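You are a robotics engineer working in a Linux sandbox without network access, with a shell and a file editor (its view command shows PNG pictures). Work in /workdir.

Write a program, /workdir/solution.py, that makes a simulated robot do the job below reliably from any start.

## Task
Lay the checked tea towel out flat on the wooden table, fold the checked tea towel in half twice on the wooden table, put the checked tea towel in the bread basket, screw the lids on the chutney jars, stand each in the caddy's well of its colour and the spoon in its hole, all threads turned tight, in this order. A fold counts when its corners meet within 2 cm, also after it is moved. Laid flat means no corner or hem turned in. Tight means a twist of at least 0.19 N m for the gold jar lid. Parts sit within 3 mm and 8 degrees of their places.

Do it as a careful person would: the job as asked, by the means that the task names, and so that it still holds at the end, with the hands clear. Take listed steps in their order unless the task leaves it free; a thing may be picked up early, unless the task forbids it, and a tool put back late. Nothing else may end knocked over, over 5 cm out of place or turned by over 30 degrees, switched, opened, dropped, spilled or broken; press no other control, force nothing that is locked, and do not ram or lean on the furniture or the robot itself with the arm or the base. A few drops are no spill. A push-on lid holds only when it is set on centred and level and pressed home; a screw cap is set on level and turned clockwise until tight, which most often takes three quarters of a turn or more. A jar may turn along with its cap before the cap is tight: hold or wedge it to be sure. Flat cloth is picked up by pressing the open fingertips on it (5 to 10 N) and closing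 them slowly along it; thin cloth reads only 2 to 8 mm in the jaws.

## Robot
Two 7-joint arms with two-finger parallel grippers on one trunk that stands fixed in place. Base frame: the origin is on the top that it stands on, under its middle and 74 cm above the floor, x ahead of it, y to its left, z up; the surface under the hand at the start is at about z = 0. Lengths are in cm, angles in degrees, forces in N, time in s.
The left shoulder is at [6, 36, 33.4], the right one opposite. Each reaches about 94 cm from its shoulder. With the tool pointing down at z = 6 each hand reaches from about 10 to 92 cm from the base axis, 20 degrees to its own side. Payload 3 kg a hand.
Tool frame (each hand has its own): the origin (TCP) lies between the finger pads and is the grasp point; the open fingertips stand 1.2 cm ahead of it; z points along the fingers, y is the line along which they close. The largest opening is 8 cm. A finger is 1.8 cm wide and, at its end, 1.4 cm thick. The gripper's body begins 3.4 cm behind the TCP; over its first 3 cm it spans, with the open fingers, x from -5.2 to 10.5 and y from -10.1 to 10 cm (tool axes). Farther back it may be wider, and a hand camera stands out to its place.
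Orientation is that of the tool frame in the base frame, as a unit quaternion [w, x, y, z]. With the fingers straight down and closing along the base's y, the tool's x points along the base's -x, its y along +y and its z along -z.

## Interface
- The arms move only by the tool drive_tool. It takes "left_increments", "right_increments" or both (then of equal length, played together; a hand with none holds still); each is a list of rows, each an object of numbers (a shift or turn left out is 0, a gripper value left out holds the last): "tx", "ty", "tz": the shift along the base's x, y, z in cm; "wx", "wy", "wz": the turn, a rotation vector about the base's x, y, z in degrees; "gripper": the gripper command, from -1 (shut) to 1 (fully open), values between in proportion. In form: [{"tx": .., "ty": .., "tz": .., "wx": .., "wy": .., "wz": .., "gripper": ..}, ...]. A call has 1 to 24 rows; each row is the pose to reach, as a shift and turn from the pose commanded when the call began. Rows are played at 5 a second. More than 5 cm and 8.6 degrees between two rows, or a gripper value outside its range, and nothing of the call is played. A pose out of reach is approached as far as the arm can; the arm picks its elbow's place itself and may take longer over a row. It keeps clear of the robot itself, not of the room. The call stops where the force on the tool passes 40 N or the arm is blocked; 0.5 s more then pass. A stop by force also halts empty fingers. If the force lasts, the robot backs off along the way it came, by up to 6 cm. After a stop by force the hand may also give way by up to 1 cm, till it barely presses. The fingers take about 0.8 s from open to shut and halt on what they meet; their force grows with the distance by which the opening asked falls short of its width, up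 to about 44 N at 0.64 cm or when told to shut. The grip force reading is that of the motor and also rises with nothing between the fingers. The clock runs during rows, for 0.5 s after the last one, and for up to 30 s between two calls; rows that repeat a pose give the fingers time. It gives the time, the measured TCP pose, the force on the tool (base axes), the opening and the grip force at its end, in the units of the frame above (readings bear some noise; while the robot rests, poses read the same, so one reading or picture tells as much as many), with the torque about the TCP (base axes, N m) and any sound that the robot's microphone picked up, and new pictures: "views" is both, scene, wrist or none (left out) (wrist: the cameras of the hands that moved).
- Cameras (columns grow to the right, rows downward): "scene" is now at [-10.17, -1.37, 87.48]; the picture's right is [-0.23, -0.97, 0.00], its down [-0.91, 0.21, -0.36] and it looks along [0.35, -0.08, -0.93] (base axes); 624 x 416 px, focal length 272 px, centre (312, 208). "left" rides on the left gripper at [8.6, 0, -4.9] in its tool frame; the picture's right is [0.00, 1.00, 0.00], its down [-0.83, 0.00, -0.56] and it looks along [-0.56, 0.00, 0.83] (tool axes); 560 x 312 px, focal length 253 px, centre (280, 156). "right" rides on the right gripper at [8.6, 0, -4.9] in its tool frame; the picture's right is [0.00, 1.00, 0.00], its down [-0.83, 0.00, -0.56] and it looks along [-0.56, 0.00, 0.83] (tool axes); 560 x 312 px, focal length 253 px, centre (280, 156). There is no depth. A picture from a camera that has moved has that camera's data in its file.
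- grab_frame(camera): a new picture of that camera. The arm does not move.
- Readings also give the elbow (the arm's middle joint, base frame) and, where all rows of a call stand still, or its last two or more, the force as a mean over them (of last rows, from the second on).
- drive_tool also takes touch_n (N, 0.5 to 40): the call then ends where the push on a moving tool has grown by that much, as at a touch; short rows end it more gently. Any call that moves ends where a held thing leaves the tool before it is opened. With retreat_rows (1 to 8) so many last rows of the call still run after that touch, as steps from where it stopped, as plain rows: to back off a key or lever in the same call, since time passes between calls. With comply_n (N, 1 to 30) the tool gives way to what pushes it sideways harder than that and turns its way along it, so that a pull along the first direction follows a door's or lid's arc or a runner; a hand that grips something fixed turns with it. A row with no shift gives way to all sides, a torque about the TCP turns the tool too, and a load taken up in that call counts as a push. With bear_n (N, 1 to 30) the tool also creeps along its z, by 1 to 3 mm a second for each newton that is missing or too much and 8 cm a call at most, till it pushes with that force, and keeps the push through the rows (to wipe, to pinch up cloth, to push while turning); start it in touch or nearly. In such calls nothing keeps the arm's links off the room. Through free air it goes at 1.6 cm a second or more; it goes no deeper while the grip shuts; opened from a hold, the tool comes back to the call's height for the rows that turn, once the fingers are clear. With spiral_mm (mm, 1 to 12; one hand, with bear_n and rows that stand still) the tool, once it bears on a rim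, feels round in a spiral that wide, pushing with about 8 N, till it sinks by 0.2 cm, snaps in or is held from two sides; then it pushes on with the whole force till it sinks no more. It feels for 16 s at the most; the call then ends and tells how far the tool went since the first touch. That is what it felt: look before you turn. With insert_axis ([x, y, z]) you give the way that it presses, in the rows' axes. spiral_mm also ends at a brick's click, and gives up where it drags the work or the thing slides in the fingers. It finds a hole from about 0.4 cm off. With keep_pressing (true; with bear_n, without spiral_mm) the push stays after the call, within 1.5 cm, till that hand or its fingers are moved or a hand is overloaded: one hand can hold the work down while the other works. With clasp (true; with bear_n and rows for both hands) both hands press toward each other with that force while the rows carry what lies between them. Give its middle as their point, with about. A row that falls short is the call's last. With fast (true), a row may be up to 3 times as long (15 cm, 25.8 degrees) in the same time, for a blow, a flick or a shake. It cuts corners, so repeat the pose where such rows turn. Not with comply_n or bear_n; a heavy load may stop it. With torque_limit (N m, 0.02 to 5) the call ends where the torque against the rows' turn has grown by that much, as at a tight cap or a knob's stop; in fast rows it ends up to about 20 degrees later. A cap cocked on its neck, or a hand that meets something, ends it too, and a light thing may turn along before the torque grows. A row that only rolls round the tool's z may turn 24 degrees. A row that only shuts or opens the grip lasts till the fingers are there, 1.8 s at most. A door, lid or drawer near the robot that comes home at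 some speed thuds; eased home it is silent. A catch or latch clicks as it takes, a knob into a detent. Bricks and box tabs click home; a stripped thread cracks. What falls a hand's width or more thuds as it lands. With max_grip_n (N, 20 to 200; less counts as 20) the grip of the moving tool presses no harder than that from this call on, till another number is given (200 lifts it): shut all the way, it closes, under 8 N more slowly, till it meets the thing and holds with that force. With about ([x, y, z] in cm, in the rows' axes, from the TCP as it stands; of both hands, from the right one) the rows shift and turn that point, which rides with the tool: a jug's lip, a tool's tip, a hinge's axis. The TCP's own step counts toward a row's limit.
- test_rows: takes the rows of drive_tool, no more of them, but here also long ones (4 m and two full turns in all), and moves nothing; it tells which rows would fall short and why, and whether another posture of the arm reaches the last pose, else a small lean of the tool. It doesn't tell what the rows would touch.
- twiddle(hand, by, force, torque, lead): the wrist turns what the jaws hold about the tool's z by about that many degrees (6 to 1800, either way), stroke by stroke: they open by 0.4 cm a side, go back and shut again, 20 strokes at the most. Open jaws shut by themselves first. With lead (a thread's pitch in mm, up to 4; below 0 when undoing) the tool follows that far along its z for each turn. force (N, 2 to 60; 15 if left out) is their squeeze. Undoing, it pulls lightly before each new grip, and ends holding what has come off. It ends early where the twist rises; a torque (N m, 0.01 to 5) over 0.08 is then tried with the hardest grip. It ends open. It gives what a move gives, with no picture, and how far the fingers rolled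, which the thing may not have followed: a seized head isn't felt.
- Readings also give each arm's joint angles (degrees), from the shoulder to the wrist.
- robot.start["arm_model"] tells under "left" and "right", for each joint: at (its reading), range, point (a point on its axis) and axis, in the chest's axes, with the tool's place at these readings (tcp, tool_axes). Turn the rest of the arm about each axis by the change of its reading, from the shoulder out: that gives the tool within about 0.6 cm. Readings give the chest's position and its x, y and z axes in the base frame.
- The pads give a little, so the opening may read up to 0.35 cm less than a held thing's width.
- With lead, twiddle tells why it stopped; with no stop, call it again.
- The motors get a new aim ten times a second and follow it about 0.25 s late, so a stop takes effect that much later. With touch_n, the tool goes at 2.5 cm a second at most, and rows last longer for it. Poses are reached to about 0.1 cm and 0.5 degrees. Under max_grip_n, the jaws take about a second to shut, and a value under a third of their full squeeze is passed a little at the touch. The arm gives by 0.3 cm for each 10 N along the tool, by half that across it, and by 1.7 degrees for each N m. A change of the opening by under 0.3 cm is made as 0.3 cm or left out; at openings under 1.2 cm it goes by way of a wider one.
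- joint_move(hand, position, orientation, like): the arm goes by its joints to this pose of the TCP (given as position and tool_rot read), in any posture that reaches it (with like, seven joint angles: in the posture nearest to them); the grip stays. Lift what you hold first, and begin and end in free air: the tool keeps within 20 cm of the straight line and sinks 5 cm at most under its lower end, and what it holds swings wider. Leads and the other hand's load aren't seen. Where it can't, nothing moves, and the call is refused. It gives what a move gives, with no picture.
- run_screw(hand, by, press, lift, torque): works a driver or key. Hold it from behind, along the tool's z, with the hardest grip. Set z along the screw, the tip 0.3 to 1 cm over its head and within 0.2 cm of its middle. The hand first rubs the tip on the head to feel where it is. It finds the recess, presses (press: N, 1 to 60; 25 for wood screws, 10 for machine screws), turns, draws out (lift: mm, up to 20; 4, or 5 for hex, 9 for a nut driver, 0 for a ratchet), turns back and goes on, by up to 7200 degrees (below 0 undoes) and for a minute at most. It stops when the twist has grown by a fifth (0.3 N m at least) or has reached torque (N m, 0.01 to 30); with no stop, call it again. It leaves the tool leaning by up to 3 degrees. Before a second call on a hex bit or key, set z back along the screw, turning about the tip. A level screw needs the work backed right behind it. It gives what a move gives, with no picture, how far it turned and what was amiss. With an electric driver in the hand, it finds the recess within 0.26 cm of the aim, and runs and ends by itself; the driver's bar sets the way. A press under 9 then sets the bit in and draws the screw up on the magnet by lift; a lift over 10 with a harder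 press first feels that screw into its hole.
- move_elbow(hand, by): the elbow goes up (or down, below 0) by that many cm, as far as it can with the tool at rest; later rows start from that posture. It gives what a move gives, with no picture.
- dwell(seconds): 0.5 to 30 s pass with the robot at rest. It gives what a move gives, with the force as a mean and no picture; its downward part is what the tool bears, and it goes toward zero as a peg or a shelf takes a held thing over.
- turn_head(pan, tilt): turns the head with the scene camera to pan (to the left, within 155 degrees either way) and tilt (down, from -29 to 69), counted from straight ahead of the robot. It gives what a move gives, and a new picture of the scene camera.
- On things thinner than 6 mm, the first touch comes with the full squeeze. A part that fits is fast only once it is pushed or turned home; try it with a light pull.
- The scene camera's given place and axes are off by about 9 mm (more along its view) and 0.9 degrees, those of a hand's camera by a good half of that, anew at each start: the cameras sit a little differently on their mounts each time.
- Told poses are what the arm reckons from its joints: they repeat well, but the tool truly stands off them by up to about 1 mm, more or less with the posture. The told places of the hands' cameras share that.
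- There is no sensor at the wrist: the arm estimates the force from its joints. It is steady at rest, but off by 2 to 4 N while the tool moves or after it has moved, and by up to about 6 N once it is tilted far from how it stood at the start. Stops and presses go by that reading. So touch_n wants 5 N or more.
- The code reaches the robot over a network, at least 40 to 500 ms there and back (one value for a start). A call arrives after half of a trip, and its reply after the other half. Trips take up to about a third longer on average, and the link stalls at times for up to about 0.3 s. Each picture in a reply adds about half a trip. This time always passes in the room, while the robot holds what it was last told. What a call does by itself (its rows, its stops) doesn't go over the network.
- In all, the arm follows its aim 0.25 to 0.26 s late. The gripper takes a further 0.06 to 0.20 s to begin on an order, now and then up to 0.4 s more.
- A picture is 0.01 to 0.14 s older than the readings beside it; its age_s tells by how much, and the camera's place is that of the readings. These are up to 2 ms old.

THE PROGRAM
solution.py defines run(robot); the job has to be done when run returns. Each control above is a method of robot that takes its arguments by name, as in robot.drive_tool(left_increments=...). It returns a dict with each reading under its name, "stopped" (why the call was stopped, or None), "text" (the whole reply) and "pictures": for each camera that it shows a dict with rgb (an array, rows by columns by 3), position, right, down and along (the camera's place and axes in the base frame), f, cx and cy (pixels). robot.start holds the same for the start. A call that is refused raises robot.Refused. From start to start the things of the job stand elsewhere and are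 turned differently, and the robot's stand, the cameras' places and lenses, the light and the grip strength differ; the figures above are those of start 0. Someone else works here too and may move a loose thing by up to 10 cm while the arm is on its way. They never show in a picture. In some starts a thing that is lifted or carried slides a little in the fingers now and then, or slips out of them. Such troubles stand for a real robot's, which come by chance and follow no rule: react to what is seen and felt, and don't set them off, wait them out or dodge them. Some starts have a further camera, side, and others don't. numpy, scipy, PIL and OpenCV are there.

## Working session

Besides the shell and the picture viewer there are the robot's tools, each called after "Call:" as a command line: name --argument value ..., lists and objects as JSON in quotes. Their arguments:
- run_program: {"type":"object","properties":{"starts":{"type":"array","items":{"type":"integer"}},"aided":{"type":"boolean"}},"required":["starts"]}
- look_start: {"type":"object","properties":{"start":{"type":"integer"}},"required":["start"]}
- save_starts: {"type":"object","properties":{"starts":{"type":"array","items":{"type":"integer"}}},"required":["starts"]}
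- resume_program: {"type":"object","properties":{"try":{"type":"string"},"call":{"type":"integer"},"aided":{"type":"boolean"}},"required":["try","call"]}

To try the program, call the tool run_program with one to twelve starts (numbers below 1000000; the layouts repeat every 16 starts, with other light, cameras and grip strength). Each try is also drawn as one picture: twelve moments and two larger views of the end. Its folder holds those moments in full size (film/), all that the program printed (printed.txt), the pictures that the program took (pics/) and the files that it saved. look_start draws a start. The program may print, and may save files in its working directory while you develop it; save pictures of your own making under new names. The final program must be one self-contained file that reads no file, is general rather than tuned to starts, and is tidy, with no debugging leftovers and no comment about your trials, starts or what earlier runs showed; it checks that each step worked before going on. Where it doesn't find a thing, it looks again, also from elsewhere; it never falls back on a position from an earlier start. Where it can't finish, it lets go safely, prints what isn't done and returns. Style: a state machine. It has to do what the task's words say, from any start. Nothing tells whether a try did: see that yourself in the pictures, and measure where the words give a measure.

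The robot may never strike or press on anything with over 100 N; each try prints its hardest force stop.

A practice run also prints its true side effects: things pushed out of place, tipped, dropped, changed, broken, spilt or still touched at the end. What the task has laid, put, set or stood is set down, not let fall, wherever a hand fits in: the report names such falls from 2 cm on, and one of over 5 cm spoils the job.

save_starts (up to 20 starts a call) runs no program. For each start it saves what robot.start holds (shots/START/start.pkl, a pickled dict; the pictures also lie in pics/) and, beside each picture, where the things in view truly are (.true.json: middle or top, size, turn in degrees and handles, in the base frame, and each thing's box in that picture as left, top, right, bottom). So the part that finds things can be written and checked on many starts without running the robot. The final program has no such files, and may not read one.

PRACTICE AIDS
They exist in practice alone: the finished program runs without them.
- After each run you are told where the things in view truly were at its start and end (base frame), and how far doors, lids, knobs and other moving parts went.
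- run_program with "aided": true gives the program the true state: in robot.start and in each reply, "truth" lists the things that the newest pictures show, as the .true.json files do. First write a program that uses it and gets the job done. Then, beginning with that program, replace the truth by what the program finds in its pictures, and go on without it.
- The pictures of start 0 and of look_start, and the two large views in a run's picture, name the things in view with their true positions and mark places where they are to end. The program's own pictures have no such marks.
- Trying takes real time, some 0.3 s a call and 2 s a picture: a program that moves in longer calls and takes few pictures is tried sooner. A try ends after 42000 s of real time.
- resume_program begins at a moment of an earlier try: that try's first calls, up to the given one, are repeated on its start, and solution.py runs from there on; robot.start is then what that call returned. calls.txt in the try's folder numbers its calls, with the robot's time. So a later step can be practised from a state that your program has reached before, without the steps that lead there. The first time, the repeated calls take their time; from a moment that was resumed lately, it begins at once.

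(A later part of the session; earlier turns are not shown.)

View /tmp/m.png

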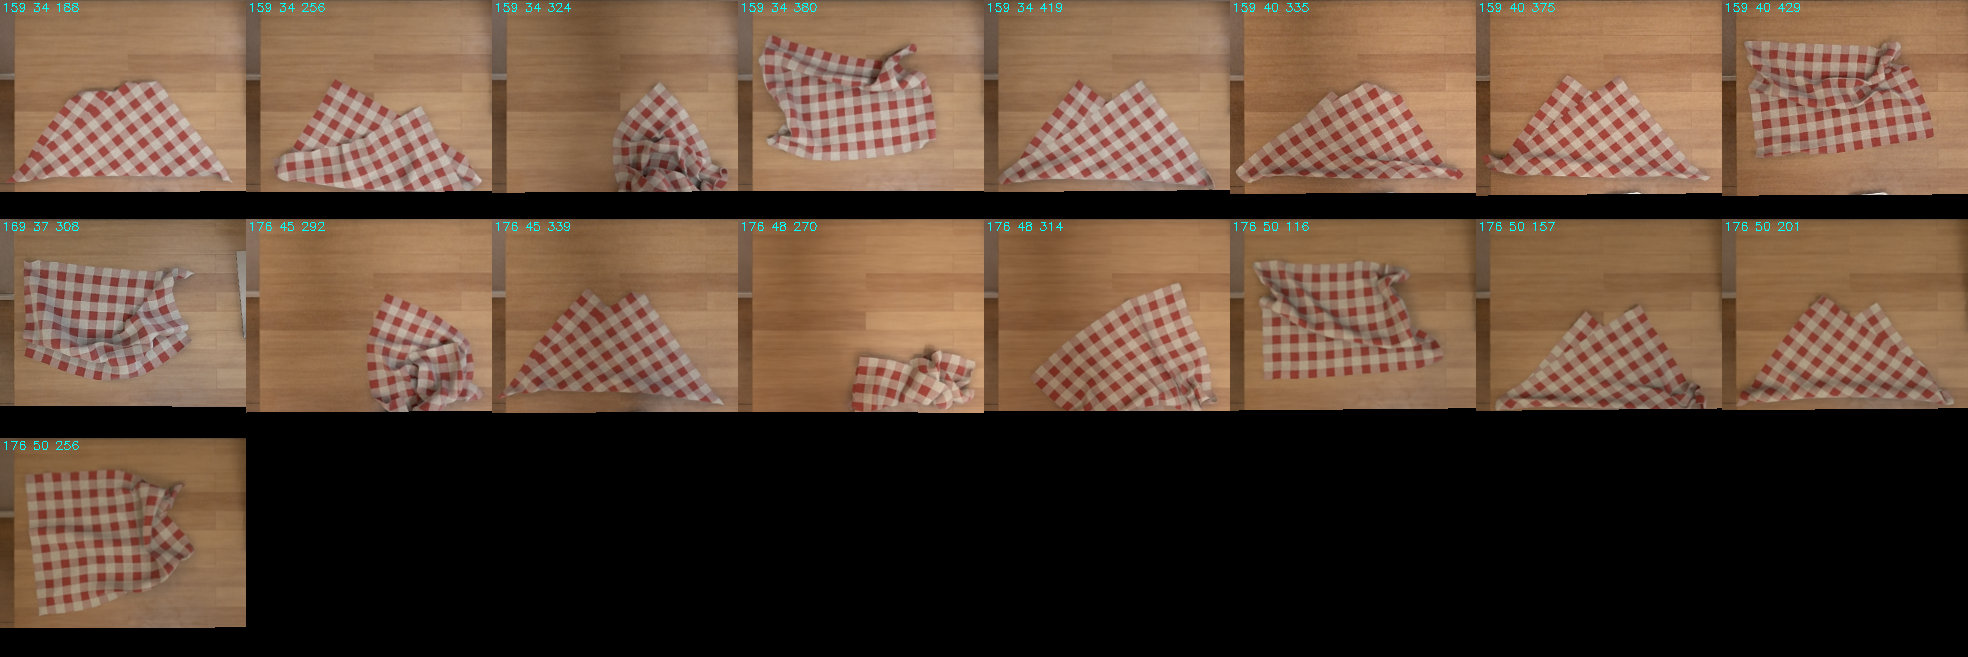

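```bash
cd /workdir; ls; wc -l src/*.py; cat dev/fb.sh dev/rb.sh dev/build.sh; cat dev/resume.txt
```

```text
__pycache__
dev
old
pics
runs
shots
solution.py
src
start0
summ.py
   191 src/a_base.py
    97 src/b_view.py
   202 src/c_parts.py
   183 src/d_towel.py
    36 src/e_basket.py
   197 src/f_robot.py
   592 src/g_towel.py
   411 src/h_jars.py
    39 src/z_main.py
  1948 total
#!/bin/bash
cd /workdir; dev/build.sh dev/clib.py dev/flib.py src/z_main.py dev/full.py "$@"
#!/bin/bash
cd /workdir; echo 0 > dev/variant.txt; dev/build.sh dev/clib.py dev/flib.py "$@" src/z_main.py dev/full.py dev/r5.py
#!/bin/bash
cd /workdir; cat src/[a-y]_*.py dev/dbg.py "$@" > solution.py; python3 -m py_compile solution.py && (python3 -m pyflakes solution.py 2>/dev/null | head)
176_start45 3 1 223 T.open_flap()#EDGE
176_start49 3 1 222 T.open_flap()#EDGE
```

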